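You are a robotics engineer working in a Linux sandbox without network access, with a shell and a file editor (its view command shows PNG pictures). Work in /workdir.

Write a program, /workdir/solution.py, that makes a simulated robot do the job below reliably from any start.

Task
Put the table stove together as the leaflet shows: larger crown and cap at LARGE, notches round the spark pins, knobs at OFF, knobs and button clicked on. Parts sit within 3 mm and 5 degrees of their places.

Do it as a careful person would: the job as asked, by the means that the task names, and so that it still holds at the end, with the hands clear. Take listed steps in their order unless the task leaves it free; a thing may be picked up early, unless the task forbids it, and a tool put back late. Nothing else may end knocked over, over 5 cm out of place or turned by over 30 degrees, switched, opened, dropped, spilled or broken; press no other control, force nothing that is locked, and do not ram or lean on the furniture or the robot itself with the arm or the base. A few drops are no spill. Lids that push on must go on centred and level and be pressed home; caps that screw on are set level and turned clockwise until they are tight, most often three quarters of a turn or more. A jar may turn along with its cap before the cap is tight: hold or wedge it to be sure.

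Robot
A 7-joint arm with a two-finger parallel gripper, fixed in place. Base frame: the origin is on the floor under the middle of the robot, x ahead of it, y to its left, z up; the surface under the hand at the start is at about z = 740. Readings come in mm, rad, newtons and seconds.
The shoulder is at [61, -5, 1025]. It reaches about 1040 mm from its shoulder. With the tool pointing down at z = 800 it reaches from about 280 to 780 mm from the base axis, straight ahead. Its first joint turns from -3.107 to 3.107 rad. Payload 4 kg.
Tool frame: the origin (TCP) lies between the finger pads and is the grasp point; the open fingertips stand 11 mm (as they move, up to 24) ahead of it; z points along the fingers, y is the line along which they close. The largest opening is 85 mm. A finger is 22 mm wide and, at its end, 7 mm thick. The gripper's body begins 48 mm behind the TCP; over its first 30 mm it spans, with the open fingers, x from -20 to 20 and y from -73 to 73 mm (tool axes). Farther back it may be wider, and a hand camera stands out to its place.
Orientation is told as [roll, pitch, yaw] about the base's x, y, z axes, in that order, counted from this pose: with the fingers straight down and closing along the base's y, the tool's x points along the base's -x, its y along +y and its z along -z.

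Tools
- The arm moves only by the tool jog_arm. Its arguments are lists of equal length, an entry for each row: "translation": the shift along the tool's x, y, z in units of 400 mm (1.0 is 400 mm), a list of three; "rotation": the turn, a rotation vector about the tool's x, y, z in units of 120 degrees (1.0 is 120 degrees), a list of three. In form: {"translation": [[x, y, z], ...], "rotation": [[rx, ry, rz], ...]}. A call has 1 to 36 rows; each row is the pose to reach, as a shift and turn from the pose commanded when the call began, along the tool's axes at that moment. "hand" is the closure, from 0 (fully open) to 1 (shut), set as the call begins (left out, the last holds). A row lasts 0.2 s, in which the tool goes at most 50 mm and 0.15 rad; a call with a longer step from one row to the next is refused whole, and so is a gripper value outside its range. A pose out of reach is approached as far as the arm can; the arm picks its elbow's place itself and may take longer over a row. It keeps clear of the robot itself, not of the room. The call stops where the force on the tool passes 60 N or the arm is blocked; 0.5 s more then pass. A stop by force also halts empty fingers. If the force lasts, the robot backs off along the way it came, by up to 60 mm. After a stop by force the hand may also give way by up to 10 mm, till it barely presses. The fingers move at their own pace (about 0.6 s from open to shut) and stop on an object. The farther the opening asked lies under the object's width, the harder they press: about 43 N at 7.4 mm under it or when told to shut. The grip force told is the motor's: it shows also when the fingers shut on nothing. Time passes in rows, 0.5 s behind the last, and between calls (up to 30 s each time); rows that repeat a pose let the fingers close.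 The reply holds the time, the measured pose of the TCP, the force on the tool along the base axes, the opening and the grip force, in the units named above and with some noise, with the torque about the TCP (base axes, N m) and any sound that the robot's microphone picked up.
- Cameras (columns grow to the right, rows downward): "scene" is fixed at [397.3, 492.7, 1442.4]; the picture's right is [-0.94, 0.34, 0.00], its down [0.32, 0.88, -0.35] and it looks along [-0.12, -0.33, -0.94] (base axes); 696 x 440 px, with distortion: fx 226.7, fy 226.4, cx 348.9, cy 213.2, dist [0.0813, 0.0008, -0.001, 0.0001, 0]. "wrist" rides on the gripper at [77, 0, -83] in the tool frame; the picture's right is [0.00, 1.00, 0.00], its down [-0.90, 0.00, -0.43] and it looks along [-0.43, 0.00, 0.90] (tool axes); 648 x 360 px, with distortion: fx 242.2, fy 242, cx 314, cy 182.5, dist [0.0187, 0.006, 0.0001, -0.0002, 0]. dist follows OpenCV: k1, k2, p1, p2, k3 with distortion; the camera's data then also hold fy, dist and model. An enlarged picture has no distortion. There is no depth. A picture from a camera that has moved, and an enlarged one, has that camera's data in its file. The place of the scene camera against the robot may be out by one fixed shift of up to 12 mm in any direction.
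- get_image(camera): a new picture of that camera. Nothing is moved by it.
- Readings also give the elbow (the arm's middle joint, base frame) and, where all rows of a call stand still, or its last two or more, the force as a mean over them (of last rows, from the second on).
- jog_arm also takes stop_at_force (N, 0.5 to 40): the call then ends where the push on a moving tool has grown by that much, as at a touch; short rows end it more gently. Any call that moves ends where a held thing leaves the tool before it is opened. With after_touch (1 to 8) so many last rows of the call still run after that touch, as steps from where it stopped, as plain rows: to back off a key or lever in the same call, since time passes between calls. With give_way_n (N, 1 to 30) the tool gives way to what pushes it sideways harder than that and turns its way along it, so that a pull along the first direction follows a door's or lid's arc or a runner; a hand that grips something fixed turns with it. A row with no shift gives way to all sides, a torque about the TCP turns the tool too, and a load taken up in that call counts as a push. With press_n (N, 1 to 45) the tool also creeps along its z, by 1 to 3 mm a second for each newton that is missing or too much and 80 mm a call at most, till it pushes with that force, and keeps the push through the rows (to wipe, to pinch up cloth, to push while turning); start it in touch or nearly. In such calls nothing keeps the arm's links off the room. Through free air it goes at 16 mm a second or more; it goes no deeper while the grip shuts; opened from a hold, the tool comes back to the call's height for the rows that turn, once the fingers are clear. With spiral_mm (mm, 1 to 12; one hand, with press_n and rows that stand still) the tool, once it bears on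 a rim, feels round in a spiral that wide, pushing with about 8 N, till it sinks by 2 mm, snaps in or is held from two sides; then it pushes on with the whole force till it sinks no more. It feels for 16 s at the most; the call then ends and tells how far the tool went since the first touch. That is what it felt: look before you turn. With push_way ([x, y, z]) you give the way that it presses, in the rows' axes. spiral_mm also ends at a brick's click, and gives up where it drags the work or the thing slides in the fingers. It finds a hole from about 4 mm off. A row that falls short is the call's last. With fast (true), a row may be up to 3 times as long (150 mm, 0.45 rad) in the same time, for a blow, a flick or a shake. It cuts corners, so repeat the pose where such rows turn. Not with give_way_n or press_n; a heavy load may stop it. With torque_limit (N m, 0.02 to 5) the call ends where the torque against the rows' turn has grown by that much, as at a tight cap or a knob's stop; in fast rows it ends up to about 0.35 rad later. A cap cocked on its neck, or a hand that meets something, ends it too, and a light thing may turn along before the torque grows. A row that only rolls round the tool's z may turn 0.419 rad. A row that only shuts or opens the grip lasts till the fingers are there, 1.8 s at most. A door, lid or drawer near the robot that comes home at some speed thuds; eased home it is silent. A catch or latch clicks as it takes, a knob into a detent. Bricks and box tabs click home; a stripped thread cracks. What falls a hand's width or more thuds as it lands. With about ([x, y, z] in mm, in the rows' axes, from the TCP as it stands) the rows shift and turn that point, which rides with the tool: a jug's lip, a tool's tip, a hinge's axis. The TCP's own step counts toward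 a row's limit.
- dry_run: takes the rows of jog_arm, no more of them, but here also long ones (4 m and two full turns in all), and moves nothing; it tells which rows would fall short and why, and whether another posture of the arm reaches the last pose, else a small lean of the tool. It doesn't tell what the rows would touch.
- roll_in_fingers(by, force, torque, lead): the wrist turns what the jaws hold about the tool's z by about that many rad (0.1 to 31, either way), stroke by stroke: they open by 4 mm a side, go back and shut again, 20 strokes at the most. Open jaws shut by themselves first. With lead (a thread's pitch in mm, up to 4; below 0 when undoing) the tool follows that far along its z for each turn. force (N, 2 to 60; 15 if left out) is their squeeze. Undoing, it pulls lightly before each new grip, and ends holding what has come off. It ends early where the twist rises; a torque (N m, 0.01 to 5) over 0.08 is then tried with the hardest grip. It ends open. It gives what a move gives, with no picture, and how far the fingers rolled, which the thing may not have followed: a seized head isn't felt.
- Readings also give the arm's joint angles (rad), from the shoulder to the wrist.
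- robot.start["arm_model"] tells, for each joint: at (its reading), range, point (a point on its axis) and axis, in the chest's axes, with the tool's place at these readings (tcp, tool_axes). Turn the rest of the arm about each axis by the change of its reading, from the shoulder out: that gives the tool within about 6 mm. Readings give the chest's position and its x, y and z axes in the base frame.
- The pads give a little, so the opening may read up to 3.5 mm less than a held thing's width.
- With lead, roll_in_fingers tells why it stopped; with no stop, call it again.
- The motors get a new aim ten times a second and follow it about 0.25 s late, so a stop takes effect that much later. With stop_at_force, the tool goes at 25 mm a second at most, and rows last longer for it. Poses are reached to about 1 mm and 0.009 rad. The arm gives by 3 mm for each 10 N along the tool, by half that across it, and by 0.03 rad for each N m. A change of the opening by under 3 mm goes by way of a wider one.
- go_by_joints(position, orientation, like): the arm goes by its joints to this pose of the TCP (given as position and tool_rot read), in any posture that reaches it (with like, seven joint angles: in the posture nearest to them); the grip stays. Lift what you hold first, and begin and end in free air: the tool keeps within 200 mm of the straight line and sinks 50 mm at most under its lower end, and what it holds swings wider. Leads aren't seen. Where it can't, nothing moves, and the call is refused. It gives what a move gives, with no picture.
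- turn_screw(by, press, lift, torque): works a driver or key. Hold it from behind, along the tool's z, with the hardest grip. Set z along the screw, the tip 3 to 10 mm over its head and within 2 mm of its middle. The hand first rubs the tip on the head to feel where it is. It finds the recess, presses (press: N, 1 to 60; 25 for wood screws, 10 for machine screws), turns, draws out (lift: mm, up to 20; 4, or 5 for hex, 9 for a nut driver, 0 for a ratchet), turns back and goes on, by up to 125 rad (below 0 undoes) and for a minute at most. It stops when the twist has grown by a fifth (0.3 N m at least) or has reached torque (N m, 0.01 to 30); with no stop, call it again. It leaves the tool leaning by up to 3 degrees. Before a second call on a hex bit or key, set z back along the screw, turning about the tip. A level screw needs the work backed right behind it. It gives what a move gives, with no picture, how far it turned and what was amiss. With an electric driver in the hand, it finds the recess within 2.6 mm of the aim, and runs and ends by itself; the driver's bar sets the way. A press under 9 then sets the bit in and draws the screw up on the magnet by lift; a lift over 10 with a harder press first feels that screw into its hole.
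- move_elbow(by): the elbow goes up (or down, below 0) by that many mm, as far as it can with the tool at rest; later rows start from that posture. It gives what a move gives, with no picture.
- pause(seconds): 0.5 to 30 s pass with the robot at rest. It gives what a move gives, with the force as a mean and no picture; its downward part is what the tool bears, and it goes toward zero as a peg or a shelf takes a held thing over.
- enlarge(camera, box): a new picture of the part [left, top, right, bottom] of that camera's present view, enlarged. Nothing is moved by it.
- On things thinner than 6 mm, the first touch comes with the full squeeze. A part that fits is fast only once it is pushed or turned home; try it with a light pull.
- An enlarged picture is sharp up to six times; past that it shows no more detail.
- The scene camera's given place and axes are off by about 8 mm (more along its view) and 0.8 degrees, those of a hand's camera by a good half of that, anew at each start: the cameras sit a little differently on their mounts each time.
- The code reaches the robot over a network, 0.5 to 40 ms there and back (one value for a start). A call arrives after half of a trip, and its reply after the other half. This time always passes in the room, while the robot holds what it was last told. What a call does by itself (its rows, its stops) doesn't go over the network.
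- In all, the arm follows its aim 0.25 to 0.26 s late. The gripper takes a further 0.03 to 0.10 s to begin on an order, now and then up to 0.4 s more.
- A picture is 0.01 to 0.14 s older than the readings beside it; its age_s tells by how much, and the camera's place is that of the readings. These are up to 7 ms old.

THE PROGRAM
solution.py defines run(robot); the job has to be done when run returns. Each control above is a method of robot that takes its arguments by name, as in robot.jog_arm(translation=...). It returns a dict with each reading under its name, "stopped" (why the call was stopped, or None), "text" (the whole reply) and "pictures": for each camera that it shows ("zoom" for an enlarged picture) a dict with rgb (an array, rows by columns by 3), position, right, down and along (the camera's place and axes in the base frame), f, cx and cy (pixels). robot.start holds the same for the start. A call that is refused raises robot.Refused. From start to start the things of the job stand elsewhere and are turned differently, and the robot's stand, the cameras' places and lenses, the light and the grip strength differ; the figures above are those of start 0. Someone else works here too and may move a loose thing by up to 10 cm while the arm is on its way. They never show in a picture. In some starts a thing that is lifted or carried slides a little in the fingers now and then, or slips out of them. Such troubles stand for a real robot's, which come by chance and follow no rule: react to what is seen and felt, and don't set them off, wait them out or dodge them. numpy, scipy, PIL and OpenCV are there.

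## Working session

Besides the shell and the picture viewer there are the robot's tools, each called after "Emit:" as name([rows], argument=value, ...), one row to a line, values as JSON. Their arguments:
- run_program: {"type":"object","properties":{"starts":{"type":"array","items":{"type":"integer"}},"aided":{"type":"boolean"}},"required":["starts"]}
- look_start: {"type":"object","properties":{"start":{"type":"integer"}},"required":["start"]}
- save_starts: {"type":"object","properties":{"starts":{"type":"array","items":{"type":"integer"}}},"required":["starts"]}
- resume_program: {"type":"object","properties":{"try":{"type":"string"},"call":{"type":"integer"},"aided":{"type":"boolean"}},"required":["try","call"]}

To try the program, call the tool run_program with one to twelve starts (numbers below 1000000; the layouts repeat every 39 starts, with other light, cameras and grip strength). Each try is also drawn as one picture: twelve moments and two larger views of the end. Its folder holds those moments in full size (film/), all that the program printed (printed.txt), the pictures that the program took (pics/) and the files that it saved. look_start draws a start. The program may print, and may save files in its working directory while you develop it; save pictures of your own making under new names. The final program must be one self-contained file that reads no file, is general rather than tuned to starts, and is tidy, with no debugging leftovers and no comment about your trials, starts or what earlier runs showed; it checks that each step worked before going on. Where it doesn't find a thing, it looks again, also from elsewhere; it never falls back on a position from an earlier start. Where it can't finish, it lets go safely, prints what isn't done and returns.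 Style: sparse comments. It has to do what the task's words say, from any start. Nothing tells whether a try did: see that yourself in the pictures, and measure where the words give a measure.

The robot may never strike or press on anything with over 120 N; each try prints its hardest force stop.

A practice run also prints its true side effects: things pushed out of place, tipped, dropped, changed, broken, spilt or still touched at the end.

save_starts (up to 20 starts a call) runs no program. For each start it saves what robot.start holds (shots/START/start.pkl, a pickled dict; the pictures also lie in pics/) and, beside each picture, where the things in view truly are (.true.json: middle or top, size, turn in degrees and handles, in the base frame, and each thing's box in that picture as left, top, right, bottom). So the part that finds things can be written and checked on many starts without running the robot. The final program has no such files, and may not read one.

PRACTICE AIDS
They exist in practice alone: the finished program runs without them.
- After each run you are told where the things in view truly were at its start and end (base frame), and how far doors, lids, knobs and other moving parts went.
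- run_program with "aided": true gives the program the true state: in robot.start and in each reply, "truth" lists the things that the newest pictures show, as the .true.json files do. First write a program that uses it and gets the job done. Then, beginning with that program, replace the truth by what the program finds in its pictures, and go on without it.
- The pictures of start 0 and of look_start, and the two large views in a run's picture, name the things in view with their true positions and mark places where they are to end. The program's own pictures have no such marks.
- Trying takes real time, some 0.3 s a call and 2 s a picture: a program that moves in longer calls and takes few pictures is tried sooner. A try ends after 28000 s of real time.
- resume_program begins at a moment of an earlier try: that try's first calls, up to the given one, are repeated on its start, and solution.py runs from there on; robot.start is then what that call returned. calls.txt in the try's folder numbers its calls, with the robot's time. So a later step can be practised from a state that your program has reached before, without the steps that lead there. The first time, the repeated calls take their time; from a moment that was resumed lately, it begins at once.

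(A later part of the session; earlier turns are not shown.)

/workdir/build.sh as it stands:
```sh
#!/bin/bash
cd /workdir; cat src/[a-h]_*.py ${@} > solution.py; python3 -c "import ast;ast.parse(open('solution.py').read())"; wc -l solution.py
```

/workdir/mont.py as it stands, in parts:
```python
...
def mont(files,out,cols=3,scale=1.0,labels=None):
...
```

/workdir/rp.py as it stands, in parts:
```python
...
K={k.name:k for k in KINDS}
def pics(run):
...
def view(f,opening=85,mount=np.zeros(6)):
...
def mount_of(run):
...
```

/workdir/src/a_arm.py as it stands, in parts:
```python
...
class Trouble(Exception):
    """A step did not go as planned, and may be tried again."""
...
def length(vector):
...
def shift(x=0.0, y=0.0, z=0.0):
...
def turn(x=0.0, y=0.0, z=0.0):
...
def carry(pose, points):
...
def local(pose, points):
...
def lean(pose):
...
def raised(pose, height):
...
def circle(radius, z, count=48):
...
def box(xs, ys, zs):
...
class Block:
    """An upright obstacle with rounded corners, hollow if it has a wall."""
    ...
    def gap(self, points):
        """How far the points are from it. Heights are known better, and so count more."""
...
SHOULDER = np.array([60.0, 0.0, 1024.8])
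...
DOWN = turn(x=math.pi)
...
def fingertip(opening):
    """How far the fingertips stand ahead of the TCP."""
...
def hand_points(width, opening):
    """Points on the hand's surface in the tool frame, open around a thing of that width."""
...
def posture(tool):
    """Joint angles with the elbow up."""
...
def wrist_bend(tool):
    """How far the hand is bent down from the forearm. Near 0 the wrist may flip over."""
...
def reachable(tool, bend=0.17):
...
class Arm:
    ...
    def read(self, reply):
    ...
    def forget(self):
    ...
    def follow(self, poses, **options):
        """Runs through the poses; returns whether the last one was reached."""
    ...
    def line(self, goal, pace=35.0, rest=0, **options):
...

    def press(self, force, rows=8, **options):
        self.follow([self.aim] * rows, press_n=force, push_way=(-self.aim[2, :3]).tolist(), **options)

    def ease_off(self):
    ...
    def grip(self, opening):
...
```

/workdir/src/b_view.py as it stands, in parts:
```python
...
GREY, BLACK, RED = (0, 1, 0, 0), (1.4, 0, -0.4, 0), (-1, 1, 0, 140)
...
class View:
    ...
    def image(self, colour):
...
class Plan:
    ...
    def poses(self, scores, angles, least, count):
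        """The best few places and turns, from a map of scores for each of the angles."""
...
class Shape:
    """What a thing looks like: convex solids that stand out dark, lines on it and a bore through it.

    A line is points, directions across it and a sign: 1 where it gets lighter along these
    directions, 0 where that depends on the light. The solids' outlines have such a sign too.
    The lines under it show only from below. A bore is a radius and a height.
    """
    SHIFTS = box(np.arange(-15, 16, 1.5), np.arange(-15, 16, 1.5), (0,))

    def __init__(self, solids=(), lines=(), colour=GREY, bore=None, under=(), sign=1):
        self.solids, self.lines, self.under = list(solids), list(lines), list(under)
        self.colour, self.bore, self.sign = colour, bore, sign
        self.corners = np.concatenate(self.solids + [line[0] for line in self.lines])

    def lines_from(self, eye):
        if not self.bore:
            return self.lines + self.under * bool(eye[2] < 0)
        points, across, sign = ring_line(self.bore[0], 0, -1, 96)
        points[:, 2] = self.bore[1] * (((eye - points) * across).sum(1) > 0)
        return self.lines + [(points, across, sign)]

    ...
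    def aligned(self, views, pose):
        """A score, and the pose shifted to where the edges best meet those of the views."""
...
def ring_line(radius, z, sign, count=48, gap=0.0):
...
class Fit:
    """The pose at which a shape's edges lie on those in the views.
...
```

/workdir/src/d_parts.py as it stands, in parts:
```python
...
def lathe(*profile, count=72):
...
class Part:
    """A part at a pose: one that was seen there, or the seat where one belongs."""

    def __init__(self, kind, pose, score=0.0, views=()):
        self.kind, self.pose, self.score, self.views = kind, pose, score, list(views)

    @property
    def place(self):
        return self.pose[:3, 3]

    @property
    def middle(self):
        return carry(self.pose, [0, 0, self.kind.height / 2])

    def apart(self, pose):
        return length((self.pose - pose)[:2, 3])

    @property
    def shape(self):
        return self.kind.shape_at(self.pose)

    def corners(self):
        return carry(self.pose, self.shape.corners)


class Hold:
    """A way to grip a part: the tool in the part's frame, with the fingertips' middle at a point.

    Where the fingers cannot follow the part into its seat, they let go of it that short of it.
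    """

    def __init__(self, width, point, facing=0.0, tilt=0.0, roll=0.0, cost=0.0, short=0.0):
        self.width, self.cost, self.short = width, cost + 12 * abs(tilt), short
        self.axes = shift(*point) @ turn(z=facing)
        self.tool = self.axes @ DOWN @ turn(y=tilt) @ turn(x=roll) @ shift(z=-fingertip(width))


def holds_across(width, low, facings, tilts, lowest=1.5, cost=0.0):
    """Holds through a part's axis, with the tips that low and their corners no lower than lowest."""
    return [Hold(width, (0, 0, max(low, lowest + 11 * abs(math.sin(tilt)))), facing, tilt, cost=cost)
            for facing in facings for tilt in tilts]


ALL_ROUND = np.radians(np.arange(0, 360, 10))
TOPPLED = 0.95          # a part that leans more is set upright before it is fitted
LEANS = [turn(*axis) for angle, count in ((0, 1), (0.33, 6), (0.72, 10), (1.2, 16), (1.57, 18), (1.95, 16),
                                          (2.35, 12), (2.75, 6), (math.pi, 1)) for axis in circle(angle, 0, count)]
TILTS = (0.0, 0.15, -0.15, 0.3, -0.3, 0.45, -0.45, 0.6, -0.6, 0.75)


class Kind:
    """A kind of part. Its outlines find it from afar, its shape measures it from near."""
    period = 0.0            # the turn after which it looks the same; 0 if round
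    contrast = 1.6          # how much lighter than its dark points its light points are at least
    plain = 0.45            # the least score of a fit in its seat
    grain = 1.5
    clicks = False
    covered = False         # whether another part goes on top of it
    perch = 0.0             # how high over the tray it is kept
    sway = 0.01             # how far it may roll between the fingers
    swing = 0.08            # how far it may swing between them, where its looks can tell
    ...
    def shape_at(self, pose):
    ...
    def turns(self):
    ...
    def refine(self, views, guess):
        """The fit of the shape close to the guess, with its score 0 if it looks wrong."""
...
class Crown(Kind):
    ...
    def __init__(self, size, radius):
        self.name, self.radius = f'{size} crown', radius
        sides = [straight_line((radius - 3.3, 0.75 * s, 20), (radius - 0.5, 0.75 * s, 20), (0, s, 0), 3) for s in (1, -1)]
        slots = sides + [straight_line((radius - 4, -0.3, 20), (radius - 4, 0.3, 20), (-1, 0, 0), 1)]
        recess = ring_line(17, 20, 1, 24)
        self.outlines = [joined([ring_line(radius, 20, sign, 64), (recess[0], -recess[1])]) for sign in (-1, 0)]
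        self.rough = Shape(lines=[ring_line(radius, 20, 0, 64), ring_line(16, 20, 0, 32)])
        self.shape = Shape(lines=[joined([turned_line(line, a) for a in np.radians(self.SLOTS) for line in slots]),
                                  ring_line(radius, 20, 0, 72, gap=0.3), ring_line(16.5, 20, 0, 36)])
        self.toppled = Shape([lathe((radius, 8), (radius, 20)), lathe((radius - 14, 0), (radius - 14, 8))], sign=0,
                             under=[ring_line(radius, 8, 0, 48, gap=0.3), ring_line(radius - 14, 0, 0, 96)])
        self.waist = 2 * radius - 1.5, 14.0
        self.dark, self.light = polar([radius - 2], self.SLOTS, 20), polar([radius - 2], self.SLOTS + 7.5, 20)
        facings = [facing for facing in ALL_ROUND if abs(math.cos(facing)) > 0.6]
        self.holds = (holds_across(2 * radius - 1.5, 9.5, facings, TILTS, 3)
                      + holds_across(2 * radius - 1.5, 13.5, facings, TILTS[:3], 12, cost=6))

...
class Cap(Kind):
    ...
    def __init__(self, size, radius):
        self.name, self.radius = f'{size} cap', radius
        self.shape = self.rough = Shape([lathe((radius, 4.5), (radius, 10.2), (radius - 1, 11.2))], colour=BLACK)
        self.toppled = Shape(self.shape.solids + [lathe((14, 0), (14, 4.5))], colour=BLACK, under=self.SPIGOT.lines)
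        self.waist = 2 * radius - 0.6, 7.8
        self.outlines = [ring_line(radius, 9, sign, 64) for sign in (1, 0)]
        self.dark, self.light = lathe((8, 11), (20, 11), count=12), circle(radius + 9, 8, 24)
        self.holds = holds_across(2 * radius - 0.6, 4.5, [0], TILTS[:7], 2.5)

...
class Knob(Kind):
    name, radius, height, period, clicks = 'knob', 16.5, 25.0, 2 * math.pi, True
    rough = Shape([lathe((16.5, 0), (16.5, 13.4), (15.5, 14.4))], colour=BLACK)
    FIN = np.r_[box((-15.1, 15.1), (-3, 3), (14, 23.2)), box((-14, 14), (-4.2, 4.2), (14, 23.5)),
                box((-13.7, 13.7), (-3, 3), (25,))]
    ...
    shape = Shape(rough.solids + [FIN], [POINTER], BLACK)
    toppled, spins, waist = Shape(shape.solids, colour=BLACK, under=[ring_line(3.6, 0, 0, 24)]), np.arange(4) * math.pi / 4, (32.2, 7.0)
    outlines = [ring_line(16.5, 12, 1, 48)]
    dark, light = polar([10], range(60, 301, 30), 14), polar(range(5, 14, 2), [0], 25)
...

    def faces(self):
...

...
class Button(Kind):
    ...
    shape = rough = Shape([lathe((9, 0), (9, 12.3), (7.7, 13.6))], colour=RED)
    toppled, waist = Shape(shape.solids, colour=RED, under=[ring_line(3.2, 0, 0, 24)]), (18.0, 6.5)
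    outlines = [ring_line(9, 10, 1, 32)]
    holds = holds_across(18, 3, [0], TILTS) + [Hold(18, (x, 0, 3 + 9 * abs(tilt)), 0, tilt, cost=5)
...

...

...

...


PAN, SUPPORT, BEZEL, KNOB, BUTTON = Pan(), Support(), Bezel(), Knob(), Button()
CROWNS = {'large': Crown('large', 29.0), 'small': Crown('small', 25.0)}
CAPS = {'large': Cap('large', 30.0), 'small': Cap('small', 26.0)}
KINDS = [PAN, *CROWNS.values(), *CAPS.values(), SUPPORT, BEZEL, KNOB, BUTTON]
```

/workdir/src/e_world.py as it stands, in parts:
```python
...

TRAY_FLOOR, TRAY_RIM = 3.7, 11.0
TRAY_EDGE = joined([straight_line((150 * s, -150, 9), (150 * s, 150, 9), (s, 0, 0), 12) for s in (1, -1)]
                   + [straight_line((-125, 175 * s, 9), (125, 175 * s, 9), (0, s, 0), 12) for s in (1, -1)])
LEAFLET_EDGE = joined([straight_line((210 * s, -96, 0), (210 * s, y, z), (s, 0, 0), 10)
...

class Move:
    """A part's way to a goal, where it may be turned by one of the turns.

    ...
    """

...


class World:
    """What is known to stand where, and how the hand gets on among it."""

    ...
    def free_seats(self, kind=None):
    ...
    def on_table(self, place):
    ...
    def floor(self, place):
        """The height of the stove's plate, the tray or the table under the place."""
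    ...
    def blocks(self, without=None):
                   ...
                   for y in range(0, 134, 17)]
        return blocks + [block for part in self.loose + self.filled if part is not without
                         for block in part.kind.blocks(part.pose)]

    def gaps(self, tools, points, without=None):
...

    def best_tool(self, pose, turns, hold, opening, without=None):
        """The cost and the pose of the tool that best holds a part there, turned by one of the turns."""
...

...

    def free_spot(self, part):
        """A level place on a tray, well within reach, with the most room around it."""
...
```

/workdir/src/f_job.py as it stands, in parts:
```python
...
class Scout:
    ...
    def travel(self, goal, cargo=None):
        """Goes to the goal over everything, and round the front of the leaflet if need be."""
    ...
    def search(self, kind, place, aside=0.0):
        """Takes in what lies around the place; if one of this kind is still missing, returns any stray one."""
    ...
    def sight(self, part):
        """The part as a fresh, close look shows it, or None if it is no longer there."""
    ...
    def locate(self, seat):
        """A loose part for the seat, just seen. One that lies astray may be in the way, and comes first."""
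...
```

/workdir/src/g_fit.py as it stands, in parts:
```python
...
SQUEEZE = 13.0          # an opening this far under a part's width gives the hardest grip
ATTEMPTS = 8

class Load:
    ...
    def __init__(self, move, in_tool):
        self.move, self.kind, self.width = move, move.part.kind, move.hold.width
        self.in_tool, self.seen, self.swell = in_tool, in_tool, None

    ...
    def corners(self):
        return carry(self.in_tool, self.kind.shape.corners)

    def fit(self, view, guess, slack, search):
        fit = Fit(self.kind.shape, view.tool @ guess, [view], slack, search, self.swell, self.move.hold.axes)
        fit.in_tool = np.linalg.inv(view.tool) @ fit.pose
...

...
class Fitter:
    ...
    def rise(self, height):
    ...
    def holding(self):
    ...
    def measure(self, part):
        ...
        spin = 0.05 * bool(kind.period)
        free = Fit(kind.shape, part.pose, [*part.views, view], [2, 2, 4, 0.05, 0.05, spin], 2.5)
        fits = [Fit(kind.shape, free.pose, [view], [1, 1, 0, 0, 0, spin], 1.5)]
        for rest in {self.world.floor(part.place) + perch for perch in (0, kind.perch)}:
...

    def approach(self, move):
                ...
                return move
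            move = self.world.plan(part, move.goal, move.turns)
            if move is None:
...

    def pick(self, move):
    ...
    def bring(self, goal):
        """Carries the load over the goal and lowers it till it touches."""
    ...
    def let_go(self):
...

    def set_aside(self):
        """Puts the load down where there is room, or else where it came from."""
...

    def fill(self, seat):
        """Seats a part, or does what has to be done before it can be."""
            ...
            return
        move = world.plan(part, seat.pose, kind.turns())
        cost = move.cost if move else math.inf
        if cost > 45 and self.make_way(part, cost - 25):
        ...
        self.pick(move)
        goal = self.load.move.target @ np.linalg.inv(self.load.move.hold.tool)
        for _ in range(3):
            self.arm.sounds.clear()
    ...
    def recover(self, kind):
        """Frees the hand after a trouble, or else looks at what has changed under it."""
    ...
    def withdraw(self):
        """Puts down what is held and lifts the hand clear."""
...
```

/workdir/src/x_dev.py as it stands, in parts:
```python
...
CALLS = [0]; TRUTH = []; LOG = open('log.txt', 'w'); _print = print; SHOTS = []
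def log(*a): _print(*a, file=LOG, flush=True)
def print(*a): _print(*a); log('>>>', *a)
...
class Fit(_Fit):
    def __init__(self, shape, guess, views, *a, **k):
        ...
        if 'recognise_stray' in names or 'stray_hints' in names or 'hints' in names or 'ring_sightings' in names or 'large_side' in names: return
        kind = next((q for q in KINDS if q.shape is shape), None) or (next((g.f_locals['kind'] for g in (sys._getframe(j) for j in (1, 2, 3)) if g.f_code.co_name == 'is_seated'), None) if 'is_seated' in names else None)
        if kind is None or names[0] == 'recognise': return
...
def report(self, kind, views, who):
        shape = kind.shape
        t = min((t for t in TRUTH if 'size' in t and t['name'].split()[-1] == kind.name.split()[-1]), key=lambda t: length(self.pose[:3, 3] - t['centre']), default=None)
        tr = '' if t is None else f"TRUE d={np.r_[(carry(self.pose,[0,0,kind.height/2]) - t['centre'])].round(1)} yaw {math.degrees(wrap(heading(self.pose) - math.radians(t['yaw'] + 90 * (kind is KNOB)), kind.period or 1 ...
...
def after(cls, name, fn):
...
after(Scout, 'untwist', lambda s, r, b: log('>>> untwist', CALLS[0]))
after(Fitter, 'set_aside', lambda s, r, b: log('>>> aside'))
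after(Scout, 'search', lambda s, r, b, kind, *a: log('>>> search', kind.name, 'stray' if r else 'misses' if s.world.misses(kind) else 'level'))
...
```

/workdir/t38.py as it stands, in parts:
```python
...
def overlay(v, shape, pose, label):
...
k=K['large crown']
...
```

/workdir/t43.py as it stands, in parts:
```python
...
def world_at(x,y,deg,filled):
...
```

View /workdir/v/m1.png

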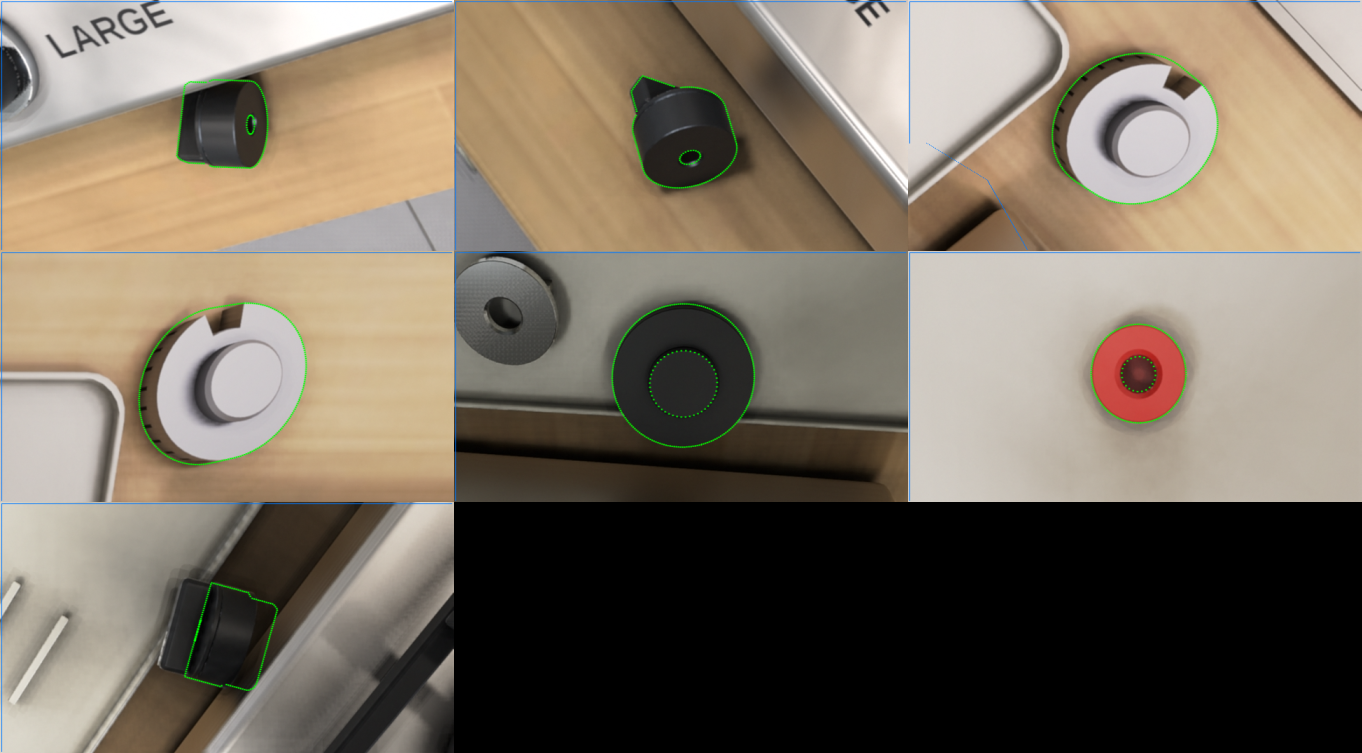

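```bash
cd /workdir; python3 - <<'E'
def sub(f,a,b,n=1):
    s=open(f).read(); assert s.count(a)>=1,(f,a); assert n==0 or s.count(a)==n,(f,a,s.count(a)); open(f,'w').write(s.replace(a,b))
f='src/b_view.py'
sub(f,'''        if not self.bore:
            return self.lines + self.under * bool(eye[2] < 0)
''','''        if not self.bore:
            return self.under if self.under and eye[2] < 0 else self.lines
''')
sub(f,"The lines under it show only from below.","From below, the lines under it show instead.")
f='src/d_parts.py'
sub(f,'''lathe((radius - 14, 0), (radius - 14, 8))], sign=0,
                             under=''','''lathe((radius - 14, 0), (radius - 14, 8))],
                             self.rough.lines, sign=0, under=''')
E
cat > t48.py <<'E'
from rp import *
ims=[]
P=pics('027_start82'); m=mount_of('027_start82'); k=K['large crown']
for c in (139,212):
    v=view(P[c],60,m); d=v.camera[:3,:3]@np.r_[(v.size/2-v.centre)/v.focal,1]; p=v.eye+d*(750-v.eye[2])/d[2]
    pose=k.toppled.aligned([v],shift(*p)@turn(x=math.pi)@shift(z=-10))[1]
    for s in (4,2,2): f=Fit(k.toppled,pose,[v],[s,s,.5,.02,.02,0],s); pose=f.pose
    print(f.score,pose[:3,3]); ims.append(overlay(v,[(k.toppled,pose)]))
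P=pics('029_start120'); m=mount_of('029_start120'); k=KNOB
v=view(P[261],60,m); d=v.camera[:3,:3]@np.r_[(v.size/2-v.centre)/v.focal,1]; p=v.eye+d*(755-v.eye[2])/d[2]
lying=[t@turn(z=s) for t in LEANS[17:] for s in k.spins]
R=sorted((k.toppled.aligned([v],shift(*p)@t@shift(z=-12.5)) for t in lying),key=lambda e:-e[0])
out=[]
for i,(sc,pose) in enumerate(R[:40]):
    for s in (2.4,2,2): pose=Fit(k.toppled,pose,[v],[s,s,8,.15,.15,.15],s).pose
    f=k.refine([v],pose); out.append((f.score,i,sc,f.pose))
for sc,i,a,pose in sorted(out,key=lambda e:-e[0])[:10]: print(round(sc,2),i,round(a,2),pose[:3,2],carry(pose,[0,0,12.5]))
for sc,i,a,pose in sorted(out,key=lambda e:-e[0])[:3]: ims.append(overlay(v,[(k.toppled,pose)]))
ims.append(np.clip(v.image(BLACK)*3,0,255).astype(np.uint8))
mont(ims,'v/m1.png',2,1)
E
python3 t48.py
```

```text
0.6656960749093828 [586.43 286.14 759.49]
0.648033467269027 [586.4  285.8  759.23]
0.61 7 0.82 [ 0.34 -0.93  0.13] [449.7  206.44 747.8 ]
0.61 4 0.82 [ 0.34 -0.93  0.12] [449.7  206.45 747.99]
0.58 37 0.74 [ 0.34 -0.93  0.13] [449.74 206.4  747.53]
0.51 13 0.79 [ 0.34 -0.92  0.21] [450.11 205.36 748.05]
0.49 32 0.75 [ 0.34 -0.92  0.22] [450.2  205.12 748.21]
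0.47 0 0.84 [0.81 0.39 0.43] [450.13 214.63 757.27]
0.47 30 0.76 [0.81 0.39 0.44] [450.17 214.58 756.93]
0.46 8 0.81 [-0.34  0.93 -0.12] [450.1  207.73 756.67]
0.44 5 0.82 [-0.86 -0.18  0.48] [444.25 212.35 755.99]
0.43 2 0.83 [-0.87 -0.19  0.45] [444.37 212.62 757.49]
```

View /workdir/v/m1.png

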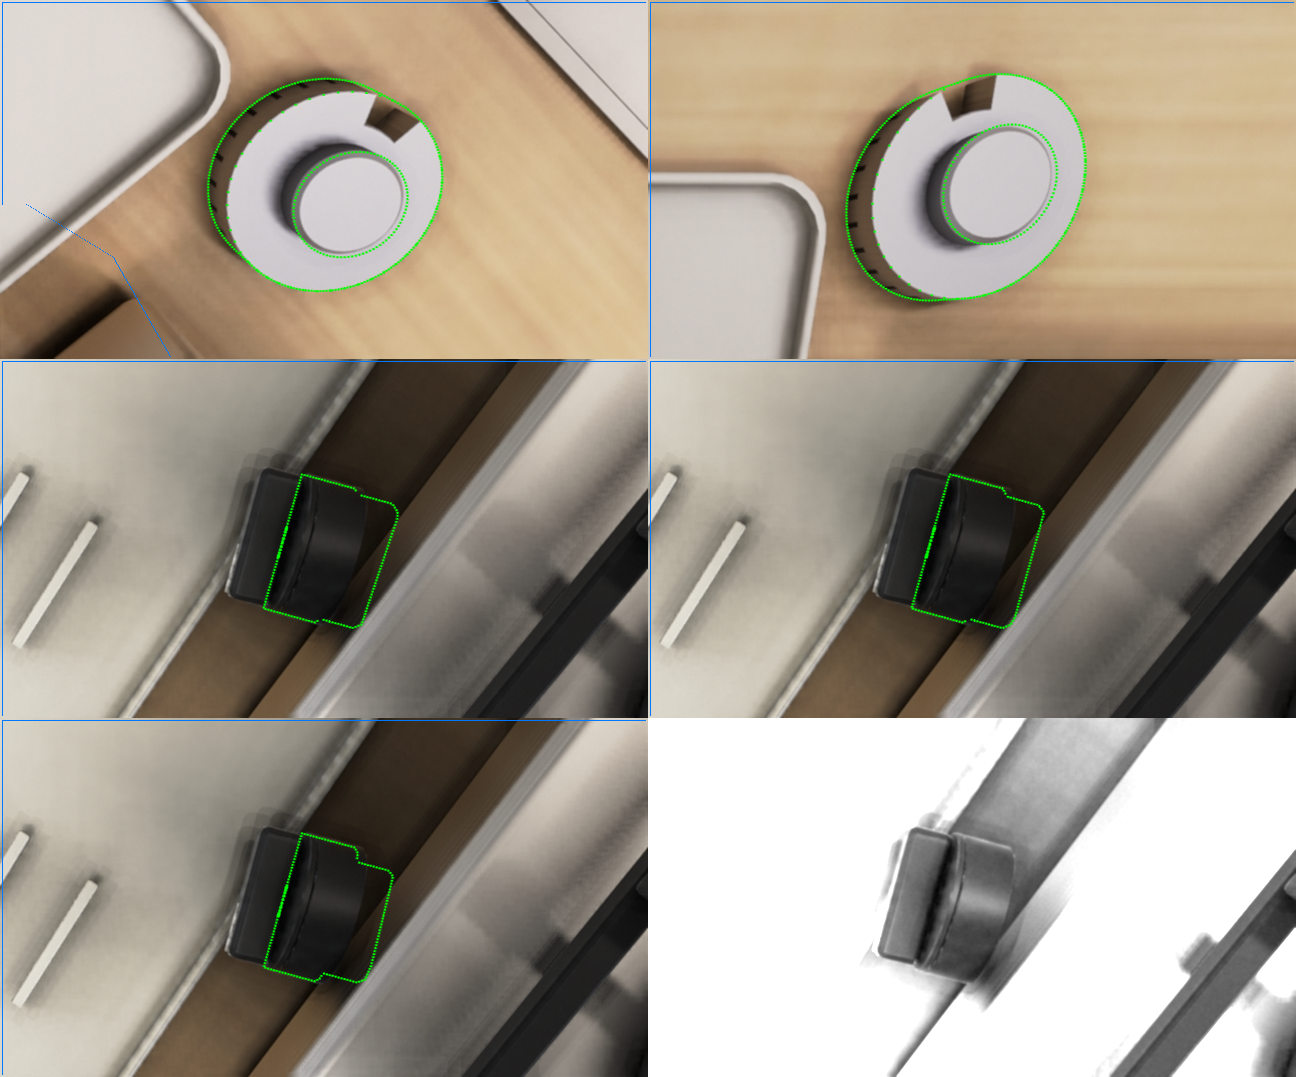

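```bash
cd /workdir; cat > ed.py <<'E'
def sub(f,a,b,n=1):
    s=open(f).read(); assert s.count(a)>=1,(f,a); assert n==0 or s.count(a)==n,(f,a,s.count(a)); open(f,'w').write(s.replace(a,b))
def between(f,a,b,new):
    s=open(f).read(); i=s.index(a); j=s.index(b,i); open(f,'w').write(s[:i]+new+s[j:])
E
python3 - <<'E'
from ed import *
f='src/d_parts.py'
sub(f,"ring_line(radius - 14, 0, 0, 96)","ring_line(radius - 15.5, 0, 0, 96)")
sub(f,"lathe((radius - 14, 0), (radius - 14, 8))","lathe((radius - 15.5, 0), (radius - 14.3, 1.2), (radius - 14.3, 8))")
sub(f,'''    @property
    def shape(self):
        return self.kind.shape_at(self.pose)

    def corners(self):
        return carry(self.pose, self.shape.corners)
''','''    @property
    def toppled(self):
        return self.shape is not self.kind.shape

    @property
    def shape(self):
        return self.kind.shape_at(self.pose)

    def corners(self):
        return carry(self.pose, self.shape.corners)

    def top(self):
        return shift(*self.middle[:2], self.corners()[:, 2].max())

    def blocks(self):
        return [Block(self.top(), self.kind.radius, 0)] if self.toppled else self.kind.blocks(self.pose)
''')
between(f,'class Hold:','def holds_across','''class Hold:
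    """A way to grip a part: the tool in the part's frame, with a point of the part between the pads.

    On the pads, that point is in the middle of their ends, or so far aside and behind them.
    Where the fingers cannot follow the part into its seat, they let go of it that short of it.
    """

    def __init__(self, width, point, facing=0.0, tilt=0.0, roll=0.0, cost=0.0, short=0.0, on_pad=(0.0, 0.0)):
        self.width, self.cost, self.short = width, cost + 12 * abs(tilt), short
        self.axes = shift(*point) @ turn(z=facing)
        self.tool = self.axes @ DOWN @ turn(y=tilt) @ turn(x=roll) @ shift(-on_pad[0], 0, on_pad[1] - fingertip(width))
        self.release = self


''')
sub(f,'''            for facing in facings for tilt in tilts]

''','''            for facing in facings for tilt in tilts]


def righting_holds(width, waist, shape):
    """Holds from the side or from below, each with a slant of the hand at which the part is let go.

    The part then leans by the difference, and tips onto its underside if that is small enough.
    """
    holds = []
    for tilt, slant in itertools.product(np.arange(-3.0, 3.2, 0.14), (1.15, 0.9, 0.6, -0.6)):
        leaning = abs(tilt - slant)
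        if tilt * slant > 0 and abs(tilt) > 0.4:
            height = -carry(turn(y=tilt - slant), shape.corners - [0, 0, waist])[:, 2].min()
            for on_pad, cost in (((0, 7), 0), ((0, 3), 4), ((7, 3), 8), ((-7, 3), 8), ((8, 1), 14), ((-8, 1), 14)):
                cost += 120 * max(0, leaning - 0.4)
                holds.append(Hold(width, (0, 0, waist), 0, tilt, cost=cost, on_pad=on_pad))
                holds[-1].release = Hold(width, (0, 0, height), 0, slant, on_pad=on_pad)
    return holds

''')
sub(f,"        self.waist = 2 * radius - 1.5, 14.0\n","        self.righting = righting_holds(2 * radius - 1.5, 14, self.toppled)\n")
sub(f,"        self.waist = 2 * radius - 0.6, 7.8\n","        self.righting = righting_holds(2 * radius - 0.6, 7.5, self.toppled)\n")
sub(f,"    toppled, spins, waist = Shape(shape.solids, colour=BLACK, under=[ring_line(3.6, 0, 0, 24)]), np.arange(4) * math.pi / 4, (32.2, 7.0)\n",
"""    toppled = Shape(shape.solids, colour=BLACK, under=[ring_line(3.6, 0, 0, 24)])
    spins, righting = np.arange(4) * math.pi / 4, righting_holds(32.2, 7, toppled)
""")
sub(f,"    toppled, waist = Shape(shape.solids, colour=RED, under=[ring_line(3.2, 0, 0, 24)]), (18.0, 6.5)\n",
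"""    toppled = Shape(shape.solids, colour=RED, under=[ring_line(3.2, 0, 0, 24)])
    righting = righting_holds(18, 6.5, toppled)
""")
f='src/e_world.py'
sub(f,'''        return blocks + [block for part in self.loose + self.filled if part is not without
                         for block in part.kind.blocks(part.pose)]
''','''        return blocks + [block for part in self.loose + self.filled if part is not without for block in part.blocks()]
''')
between(f,'    def best_tool','    def free_spot','''    def costs(self, tools, width, opening, without):
        """How awkward each of the tool poses is: infinitely, if it is out of reach or meets something."""
        costs = np.full(len(tools), math.inf)
        good = [k for k, tool in enumerate(tools) if tool[2, 2] < -0.35 and reachable(tool) and reachable(raised(tool, 50))]
        if good:
            gaps = self.gaps([tools[k] for k in good], hand_points(width, opening), without)
            costs[good] = np.where(gaps < 0.5, math.inf, np.maximum(0, 10 - gaps) ** 2 / 4).sum(1)
        for k in np.flatnonzero(costs < math.inf):
            tool = tools[k]
            costs[k] += abs(posture(tool)[6]) + 12 * (1 + tool[2, 2]) + 40 * max(0, 0.35 - wrist_bend(tool))
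            costs[k] += 30 * sum(length((tool - snag)[:3, 3]) < 20 and abs(tool[:3, 1] @ snag[:3, 1]) > 0.8
                                 for snag in self.snags)
        return costs

    def best_tool(self, pose, turns, hold, opening, without=None):
        """The cost and the pose of the tool that best holds a part there, turned by one of the turns."""
        tools = [pose @ turn(z=angle) @ hold.tool for angle in turns]
        costs = self.costs(tools, hold.width, opening, without)
        return costs.min(), tools[costs.argmin()]

    def plan(self, part, goal, turns):
        """The best move of the part to the goal, or None."""
        move = Move(part, goal, turns)
        holds, sides = (part.kind.righting, ALL_ROUND) if part.toppled else (part.kind.holds, part.kind.turns())
        for hold in sorted(holds, key=lambda hold: hold.cost):
            for spare, extra in ((12, 0), (7, 6)):
                cost, opening = hold.cost + extra, hold.width + spare
                if cost < move.cost:
                    here, source = self.best_tool(part.pose, sides, hold, opening, part)
                    if cost + here < move.cost:
                        release = goal if self.on_table(goal[:3, 3]) else raised(goal, hold.short)
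                        there, target = self.best_tool(release, turns, hold.release, opening, part)
                        if cost + here + there < move.cost:
                            move.cost, move.hold, move.opening = cost + here + there, hold, opening
                            move.source, move.target = source, target
        return move if move.hold else None

    def plan_drag(self, part):
        """A pose of the shut fingers on the part, and a shift after which it can be gripped; or None."""
        spot = self.free_spot(part)
        rim = circle(part.kind.radius + 2, part.corners()[:, 2].min() + 4, 24) + part.middle * [1, 1, 0]
        tools = [part.top() @ Hold(0, (0, 0, 0), facing, tilt, on_pad=(-11 * np.sign(tilt), 0)).tool
                 for facing in ALL_ROUND for tilt in TILTS]
        costs = self.costs(tools, 0, 0, part)
        for distance in (20, 35, 60, 100):
            options = []
            for way in (shift(*point) for point in circle(distance, 0, 12)):
                moved = Part(part.kind, way @ part.pose)
                room = self.gaps([shift(*way[:3, 3] * t) for t in (0.5, 0.75, 1)], rim, part).min()
                if spot is not None and room > 0 and all(local(tray, moved.middle)[1] > -TABLE_EDGE for tray in self.trays):
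                    both = costs + self.costs([way @ tool for tool in tools], 0, 0, part)
                    move = self.plan(moved, spot, ALL_ROUND) if both.min() < math.inf else None
                    if move:
                        options.append((move.cost + both.min(), tools[both.argmin()], way))
            if options:
                return min(options, key=lambda option: option[0])[1:]
        return None

''')
sub(f,"TRAY_FLOOR, TRAY_RIM = 3.7, 11.0\n","TRAY_FLOOR, TRAY_RIM = 3.7, 11.0\nTABLE_EDGE = 200.0      # the table surely goes this far in front of a tray's middle\n")
f='src/g_fit.py'
sub(f,'''        self.move, self.kind, self.width = move, move.part.kind, move.hold.width
''','''        self.move, self.kind, self.shape, self.width = move, move.part.kind, move.part.shape, move.hold.width
        self.axes = np.linalg.inv(move.hold.tool @ in_tool) @ move.hold.axes
        self.goal = move.target @ np.linalg.inv(move.source) @ move.part.pose
''')
sub(f,"return carry(self.in_tool, self.kind.shape.corners)","return carry(self.in_tool, self.shape.corners)")
sub(f,"Fit(self.kind.shape, view.tool @ guess, [view], slack, search, self.swell, self.move.hold.axes)","Fit(self.shape, view.tool @ guess, [view], slack, search, self.swell, self.axes)")
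sub(f,"Fit(kind.shape, part.pose, [*part.views, view]","Fit(part.shape, part.pose, [*part.views, view]")
sub(f,"fits = [Fit(kind.shape, free.pose, [view], [1, 1, 0, 0, 0, spin], 1.5)]","fits = [free if part.toppled else Fit(kind.shape, free.pose, [view], [1, 1, 0, 0, 0, spin], 1.5)]")
between(f,'    def set_aside','    def fill(','''    def put_down(self, goal):
        self.bring(goal)
        self.world.loose.append(Part(self.load.kind, self.arm.pose @ self.load.in_tool))
        self.let_go()

    def set_aside(self):
        """Puts the load down where there is room, or else where it came from."""
        world, load = self.world, self.load
        cost, spot = math.inf, world.free_spot(Part(load.kind, self.arm.pose @ load.in_tool))
        if spot is not None:
            cost, tool = world.best_tool(raised(spot, 2), ALL_ROUND, load, load.move.opening)
        self.put_down((tool if cost < math.inf else load.move.source) @ load.in_tool)

    def make_way(self, part, most):
        """Moves the part to a free spot if that costs less than most; returns whether it did."""
        spot = self.world.free_spot(part)
        move = None if spot is None else self.world.plan(part, spot, ALL_ROUND)
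        if move is None or move.cost >= most:
            return False
        self.pick(move)
        self.put_down(self.load.goal)
        return True

    def drag(self, part):
        """Draws the part along under the shut fingers to where it can be gripped."""
        arm = self.arm
        self.world.forget(part)
        found = self.world.plan_drag(part)
        self.world.loose.append(part)
        if found is None:
            raise Trouble(f'the {part.kind.name} cannot be gripped where it lies')
        tool, way = found
        arm.grip(0)
        self.scout.travel(raised(tool, 25))
        if arm.line(raised(tool, -4), pace=3, stop_at_force=3):
            raise Trouble(f'the {part.kind.name} has moved')
        arm.press(5, rows=15, way=way[:3, 3])
        part.pose = way @ part.pose
        self.rise(30)

    def free(self, part):
        """Moves one of the neighbours that may keep the fingers from the part, or else the part."""
        others = [other for other in self.world.loose if other is not part
                  and part.apart(other.pose) < part.kind.radius + other.kind.radius + 25]
        for other in sorted(others, key=lambda other: part.apart(other.pose) - other.kind.radius):
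            other = self.scout.sight(other)
            if other is None or self.make_way(other, math.inf):
                return
        self.drag(part)

''')
sub(f,"        move = world.plan(part, seat.pose, kind.turns())\n","        move = None if part.toppled else world.plan(part, seat.pose, kind.turns())\n")
sub(f,"        goal = self.load.move.target @ np.linalg.inv(self.load.move.hold.tool)\n","        goal = self.load.goal\n")
sub(f,"ATTEMPTS = 8","ATTEMPTS = 10")
f='src/a_arm.py'
sub(f,'''    def press(self, force, rows=8, **options):
        self.follow([self.aim] * rows, press_n=force, push_way=(-self.aim[2, :3]).tolist(), **options)
''','''    def press(self, force, rows=8, way=np.zeros(3), **options):
        """Pushes straight down, and goes the way meanwhile."""
        self.follow([shift(*way * k / rows) @ self.aim for k in range(1, rows + 1)],
                    press_n=force, push_way=(-self.aim[2, :3]).tolist(), **options)
''')
E
cat > t49.py <<'E'
from t43 import *
import sys
for st in ((415,30,-89),(385,30,-91)):
    w=world_at(*st,10); w.trays=[w.table@shift(x,(st[0]==385)*21) for x in (-395,395)]; print(st)
    for Y in (-158,-165,-172,-180,-190):
        rng=np.random.default_rng(-Y); row=''; t=time.time()
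        for X in range(-160,161,40):
            p=Part(KNOB,w.table@shift(X,Y)@turn(z=rng.uniform(0,6.28)))
            if w.plan(p,w.free_spot(p),ALL_ROUND): row+='      .     '
            else:
                r=w.plan_drag(p)
                row+='      #     ' if r is None else ' %4.0f,%4.0f/%.0f'%(*(r[1][:3,3]@w.table[:3,:3])[:2],10*math.acos(-r[0][2,2]))
        print(Y,row,round(time.time()-t),flush=True)
E
time timeout 550 python3 t49.py
```

```text
(415, 30, -89)
-158   -10, -17/2  -17, -10/2  -10, -17/2   -1, -35/3   10, -17/3   -1, -35/3   -1, -35/3   17, -10/2  -10, -17/2 18
-165       .           .           .        17, -10/3   -0, -20/3   17, -31/3  -17, -10/3   -0, -20/3      .      13
-172       .           .           .        -0, -20/3   -0, -20/3   -0, -20/3   -0, -20/3      .           .      11
-180       .           .           .           .        10, -17/3   10, -17/3   -0, -20/3      .           .      10
-190       .           .           .           .           .           .           .           .           .      1
(385, 30, -91)
-158   -10, -17/2    0, -20/2    0, -20/3  -30, -18/3   10, -17/5      #           #        10, -17/3   10, -17/3 13
-165       .           .       -20,  -0/3   17, -10/3  -17, -10/3      #        17, -10/3   17, -10/3   20,   0/3 11
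-172       .           .           .       -35,  -1/3 -100,  -2/5 -100,  -2/5   60,   1/5   20,   0/3      .      10
-180       .           .           .           .           #       100,   2/5   60,   1/5      .           .      7
-190       .           .           .           .           #           #           .           .           .      4
real	1m38.156s
user	1m38.248s
sys	0m0.064s
```

```bash
cd /workdir; cat > t50.py <<'E'
from t43 import *
rng=np.random.default_rng(0)
for st in ((415,30,-89),(585,129,-89),(395,433,-46)):
    w=world_at(*st,2); print(st)
    w.loose=[Part(SUPPORT,t@shift(30*s,70,3.7)) for t,s in zip(w.trays,(-1,1))]+[Part(k,t@shift(x,y,3.7)) for t in w.trays for k,x,y in ((KNOB,100,-130),(BEZEL,100,-60),(CAPS['small'],-100,-60))]
    for kind,ln in ((CROWNS['large'],math.pi),(CAPS['small'],math.pi),(BUTTON,math.pi),(BUTTON,1.57),(KNOB,1.57),(KNOB,2.4)):
        row=''; t=time.time()
        for X,Y in ((-400,-130),(400,-130),(-233,-50),(233,60),(50,-170),(0,-60),(100,160)):
            pose=turn(z=rng.uniform(0,6.28))@turn(y=ln); c=carry(pose,kind.toppled.corners); pl=carry(w.table,[X,Y,0]); 
            pose=shift(*pl[:2]-carry(pose,[0,0,kind.height/2])[:2],w.floor(pl)-c[:,2].min())@pose
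            p=Part(kind,pose); spot=w.free_spot(p)
            m=w.plan(p,spot,ALL_ROUND)
            if m is None: row+='        #       '; continue
            g=m.target@np.linalg.inv(m.source)@p.pose
            row+=' %3.0f (%2.0f,%2.0f) c%3.0f'%(math.degrees(lean(g)),math.degrees(math.acos(-m.source[2,2])),math.degrees(math.acos(-m.target[2,2])),m.cost)
        print(kind.name[-6:].ljust(6),round(ln,1),row,round(time.time()-t),flush=True)
E
time timeout 570 python3 t50.py
```

```text
(415, 30, -89)
 crown 3.1   81 (64,34) c174  89 (39,52) c193        #               #        113 (15,52) c252  89 (39,52) c193 113 (15,52) c265 19
ll cap 3.1   81 (64,34) c199  89 (39,52) c206        #               #        113 (15,52) c255  89 (39,52) c206 113 (15,52) c275 20
button 3.1  113 (15,52) c258 113 (15,52) c258        #               #               #        113 (15,52) c258 138 ( 8,34) c298 27
button 1.6   25 (13,52) c 43  25 (13,52) c 43        #               #         57 (27,52) c166  25 (13,52) c 43  49 (15,52) c 99 17
knob   1.6   25 (16,52) c 39  18 (37,34) c 24  57 ( 2,34) c121        #         25 (42,34) c 65  18 (37,34) c 24  25 (24,52) c 55 11
knob   2.4   41 (46,52) c 70  41 (64,34) c 67        #               #         73 (59,52) c189  49 (45,52) c 92  57 (30,52) c129 13
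(585, 129, -89)
 crown 3.1   81 (64,34) c174  75 (39,66) c178        #               #         99 (15,66) c234  75 (39,66) c178 129 (16,34) c289 18
ll cap 3.1   75 (39,66) c194  75 (39,66) c194        #               #         99 (15,66) c240  75 (39,66) c193 129 (16,34) c300 23
button 3.1   99 (15,66) c237  99 (15,66) c236        #               #        107 ( 7,66) c248  99 (15,66) c236 138 ( 8,34) c310 24
button 1.6   25 (13,52) c 45  25 (13,52) c 44        #               #         27 (10,66) c 78  25 (13,52) c 44  27 ( 3,66) c 96 14
knob   1.6   17 (23,52) c 38   9 (29,52) c 29        #               #         19 (11,66) c 45  25 (32,34) c 28  19 (11,66) c 46 11
knob   2.4   43 (30,66) c 88  35 (38,66) c 80        #         27 (45,66) c106  43 (38,66) c104  43 (38,66) c101  59 (13,66) c141 8
(395, 433, -46)
 crown 3.1   81 (64,34) c175  81 (64,34) c187        #               #        115 ( 1,66) c250  89 (39,52) c193 129 (16,34) c290 18
ll cap 3.1   81 (64,34) c199  89 (39,52) c207        #               #        113 (15,52) c255  89 (39,52) c206 129 (16,34) c300 19
button 3.1   99 (15,66) c236  99 (15,66) c236        #               #        107 ( 7,66) c248  99 (15,66) c236 138 ( 8,34) c310 27
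button 1.6   25 (13,52) c 44  25 (13,52) c 45        #               #         57 (10,34) c120  19 (11,66) c 58  27 ( 3,66) c 89 12
knob   1.6   17 (21,52) c 33   9 (29,52) c 29        #               #         34 (29,34) c 87  18 (37,34) c 23  19 ( 5,66) c 67 11
knob   2.4   35 (38,66) c 71  27 (45,66) c 70  67 (15,66) c168  75 (20,66) c201  59 (15,66) c133  35 (37,66) c 70  67 ( 8,66) c157 7
real	5m1.143s
user	5m1.015s
sys	0m0.098s
```

```bash
cd /workdir; python3 - <<'E'
from ed import *
f='src/e_world.py'
between(f,'class Move:','class World:','''def turned(poses, turns=ALL_ROUND):
    return [pose @ turn(z=angle) for pose in poses for angle in turns]


class Move:
    """A part's way to one of the goals.

    Planning fills in the hold, the opening around it, and the tool where the part lies and where it goes.
    """

    def __init__(self, part, goals):
        self.part, self.goals = part, goals
        self.cost, self.hold, self.opening, self.source, self.target = math.inf, None, None, None, None


''')
between(f,'    def best_tool','    def plan_drag','''    def best_tool(self, poses, hold, opening, without=None):
        """The cost and the pose of the tool that best holds a part at one of the poses."""
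        tools = [pose @ hold.tool for pose in poses]
        costs = self.costs(tools, hold.width, opening, without)
        return (costs.min(), tools[costs.argmin()]) if tools else (math.inf, None)

    def plan(self, part, goals):
        """The best move of the part to one of the goals, or None."""
        move, kind = Move(part, goals), part.kind
        sides = turned([part.pose], ALL_ROUND if part.toppled else kind.turns())
        for hold in sorted(kind.righting if part.toppled else kind.holds, key=lambda hold: hold.cost):
            for spare, extra in ((12, 0), (7, 6)):
                cost, opening = hold.cost + extra, hold.width + spare
                if cost < move.cost:
                    here, source = self.best_tool(sides, hold, opening, part)
                    if cost + here < move.cost:
                        ends = [raised(goal, 0 if self.on_table(goal[:3, 3]) else hold.short) for goal in goals]
                        there, target = self.best_tool(ends, hold.release, opening, part)
                        if cost + here + there < move.cost:
                            move.cost, move.hold, move.opening = cost + here + there, hold, opening
                            move.source, move.target = source, target
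        return move if move.hold else None

''')
sub(f,"        spot = self.free_spot(part)\n        rim","        spots = self.free_spots(part)\n        rim")
sub(f,"if spot is not None and room > 0","if room > 0")
sub(f,"self.plan(moved, spot, ALL_ROUND)","self.plan(moved, spots)")
s=open(f).read(); i=s.index('    def free_spot(')
s=s[:i]+'''    def free_spots(self, part):
        """Level poses on the trays, well within reach, with the most room around them."""
        places = np.array([carry(tray, box(range(-120, 121, 15), range(-150, 151, 15), [TRAY_FLOOR]))
                           for tray in self.trays]).reshape(-1, 3)
        radii = np.linalg.norm((places - SHOULDER)[:, :2], axis=1)
        room = np.min([block.gap(places - [0, 0, 1]) for block in self.blocks(part)
                       if block.pose[2, 3] + block.top > self.table[2, 3] + TRAY_FLOOR + 1], 0)
        spots = []
        for k in np.argsort(-room):
            if (330 < radii[k] < 640 and room[k] > 0.75 * part.kind.radius + 10
                    and all(length(places[k] - spot[:3, 3]) > 90 for spot in spots)):
                spots.append(shift(*places[k]))
        return turned(spots[:6 if part.toppled else 1])
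'''
open(f,'w').write(s)
f='src/g_fit.py'
sub(f,"self.world.plan(part, move.goal, move.turns)","self.world.plan(part, move.goals)")
between(f,"        cost, spot = math.inf, world.free_spot","        self.put_down((tool",'''        spots = world.free_spots(Part(load.kind, self.arm.pose @ load.in_tool))
        cost, tool = world.best_tool([raised(spot, 2) for spot in spots], load, load.move.opening)
''')
sub(f,'''        spot = self.world.free_spot(part)
        move = None if spot is None else self.world.plan(part, spot, ALL_ROUND)
''','''        move = self.world.plan(part, self.world.free_spots(part))
''')
sub(f,"world.plan(part, seat.pose, kind.turns())","world.plan(part, turned([seat.pose], kind.turns()))")
sub('t50.py',"spot=w.free_spot(p)","spot=w.free_spots(p)"); sub('t50.py',"w.plan(p,spot,ALL_ROUND)","w.plan(p,spot)")
sub('t50.py',"(-233,-50),(233,60),","")
sub('t49.py',"w.plan(p,w.free_spot(p),ALL_ROUND)","w.plan(p,w.free_spots(p))")
E
time timeout 570 python3 t50.py
```

```text
(415, 30, -89)
 crown 3.1   75 (39,66) c166  75 (39,66) c166  99 (15,66) c232  75 (39,66) c166  99 (15,66) c249 8
ll cap 3.1   75 (39,66) c179  75 (39,66) c179  99 (15,66) c231  75 (39,66) c179 107 ( 7,66) c248 8
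button 3.1   99 (15,66) c231  99 (15,66) c231        #         99 (15,66) c231 138 ( 8,34) c298 22
button 1.6   19 ( 5,66) c 38  19 ( 5,66) c 38  27 (20,66) c 89  19 ( 5,66) c 39  27 (10,66) c 60 14
knob   1.6   17 (38,34) c 24  18 (37,34) c 23  59 (45,66) c171  25 (32,34) c 30  19 (11,66) c 42 14
knob   2.4   27 (46,66) c 52  27 (46,66) c 52  51 (26,66) c116  27 (45,66) c 53  51 (26,66) c105 4
(585, 129, -89)
 crown 3.1   75 (39,66) c166  75 (39,66) c166  99 (15,66) c227  75 (39,66) c165 129 (16,34) c288 7
ll cap 3.1   75 (39,66) c179  75 (39,66) c179  99 (15,66) c229  75 (39,66) c178 129 (16,34) c294 8
button 3.1   99 (15,66) c231  99 (15,66) c230 107 ( 7,66) c245  99 (15,66) c230 138 ( 8,34) c311 21
button 1.6   19 ( 5,66) c 37  19 ( 5,66) c 37  57 (10,34) c122  19 ( 5,66) c 36        #        16
knob   1.6   18 (37,34) c 24  18 (38,34) c 27  25 (16,52) c 56  18 (37,34) c 23  25 (16,52) c 47 12
knob   2.4   59 (20,66) c112  35 (45,66) c 70  99 (37,66) c228  27 (45,66) c 55  75 ( 7,66) c149 5
(395, 433, -46)
 crown 3.1   75 (39,66) c167  75 (39,66) c166  99 (15,66) c224  75 (39,66) c166 129 (16,34) c295 7
ll cap 3.1   75 (39,66) c180  75 (39,66) c179  99 (15,66) c243  75 (39,66) c179 129 (16,34) c303 8
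button 3.1   99 (15,66) c231  99 (15,66) c230 107 ( 7,66) c245  99 (15,66) c230 138 ( 8,34) c317 20
button 1.6   19 ( 5,66) c 37  19 ( 5,66) c 38        #         19 ( 5,66) c 37        #        13
knob   1.6   33 (22,34) c 43  25 (16,52) c 37  19 ( 5,66) c 50  18 (38,34) c 27  19 ( 5,66) c 65 8
knob   2.4   35 (45,66) c 69  27 (45,66) c 49  99 (39,66) c229  35 (37,66) c 64  51 (26,66) c101 5
real	3m20.409s
user	3m19.535s
sys	0m1.004s
```

```bash
cd /workdir; python3 - <<'E'
from ed import *
f='src/x_dev.py'
sub(f,"next((q for q in KINDS if q.shape is shape), None)","next((q for q in KINDS if q.shape is shape or q.toppled is shape), None)")
sub(f,"        shape = kind.shape\n","        shape = kind.shape_at(self.pose)\n")
sub(f,"after(Fitter, 'set_aside'","after(Fitter, 'drag', lambda s, r, b, part: log('>>> dragged', part.kind.name, part.place))\nafter(Fitter, 'put_down', lambda s, r, b, goal: log('>>> put down leaning', round(math.degrees(lean(s.world.loose[-1].pose))), 'call', CALLS[0]))\nafter(Fitter, 'set_aside'")
E
cat > src/x_topple.py <<'E'


import random
def truth_of(kind, place):
    ts = [t for t in TRUTH if 'size' in t and t['name'].split()[-1] == kind.name.split()[-1] and (kind.name.split()[0] not in ('large', 'small') or t['name'].split()[0] == kind.name.split()[0])]
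    return min(ts, key=lambda t: length(place[:2] - t['centre'][:2]), default=None)
class Toppler(Fitter):
    def topple(self, seat):
        world, kind = self.world, seat.kind
        part = self.scout.locate(seat)
        width, waist = kind.righting[0].width, kind.righting[0].axes[2, 3]
        saved, drop = kind.holds, random.uniform(3, 25)
        holds = []
        for facing in (ALL_ROUND[::2] if kind.period else [0]):
            for tilt, slant in ((-0.65, 1.15), (-0.5, 1.15), (-0.3, 1.15)):
                for on_pad in ((0, 3), (7, 3)):
                    h = Hold(width, (0, 0, max(waist, 10 if on_pad[0] == 0 else 0)), facing, tilt, cost=100 * (tilt + 0.65), on_pad=on_pad)
                    h.release = Hold(width, (0, 0, max(kind.radius, 26) + drop), 0, slant, on_pad=on_pad); holds.append(h)
        kind.holds = holds
        try:
            for _ in range(8):
                side = random.choice((-1, 1)); u = random.uniform
                where = random.choices(('tray', 'gap', 'stove', 'back'), WEIGHTS)[0]
                x, y = dict(tray=(side * u(270, 500), u(-130, 130)), gap=(side * u(235, 255), u(-100, 100)), stove=(u(-170, 170), u(-70, 70)), back=(u(-200, 200), u(155, 190)))[where]
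                place = carry(world.table, [x, y, 0]); place[2] = world.floor(place)
                place[2] = max([place[2]] + [b.pose[2, 3] + b.top for b in world.blocks(part) if b.gap(place * [1, 1, 0]) < kind.radius * (where != 'gap')])
                if place[2] > world.floor(place) + 30: continue
                move = world.plan(part, turned([shift(*place)]))
                if move: break
            else: return
            self.pick(move)
        finally: kind.holds = saved
        self.bring(self.load.goal)
        self.let_go()
        self.scout.search(kind, place)
        t = truth_of(kind, place)
        if t: log('>>> TOPPLE', kind.name, where, (round(x), round(y)), 'to', local(world.stove, t['centre']).round(), 'tilt', t['tilt'], 'call', CALLS[0])
    def fill_next(self):
        seat = self.world.free_seats()[0]
        if not self.world.filled: random.seed(int(abs(self.arm.joints.sum()) * 1e4) + 1)
        if seat.kind.toppled:
            try: self.topple(seat)
            except Trouble as t: log('>>> topple failed', t); self.recover(seat.kind)
        try: super().fill_next()
        except Stuck as s:
            log('>>> GIVEN UP', s)
            if self.holding(): self.withdraw()
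            if seat in self.world.free_seats(): self.world.seats.remove(seat)
            if 'crown' in seat.kind.name: self.world.seats = [q for q in self.world.seats if q.kind is not CAPS[seat.kind.name.split()[0]]]
        else: log('>>> filled', seat.kind.name, CALLS[0])
WEIGHTS = (5, 2, 2, 1)
Fitter = Toppler
E
./build.sh src/x_dev.py src/x_topple.py
```

```text
1914 solution.py
```

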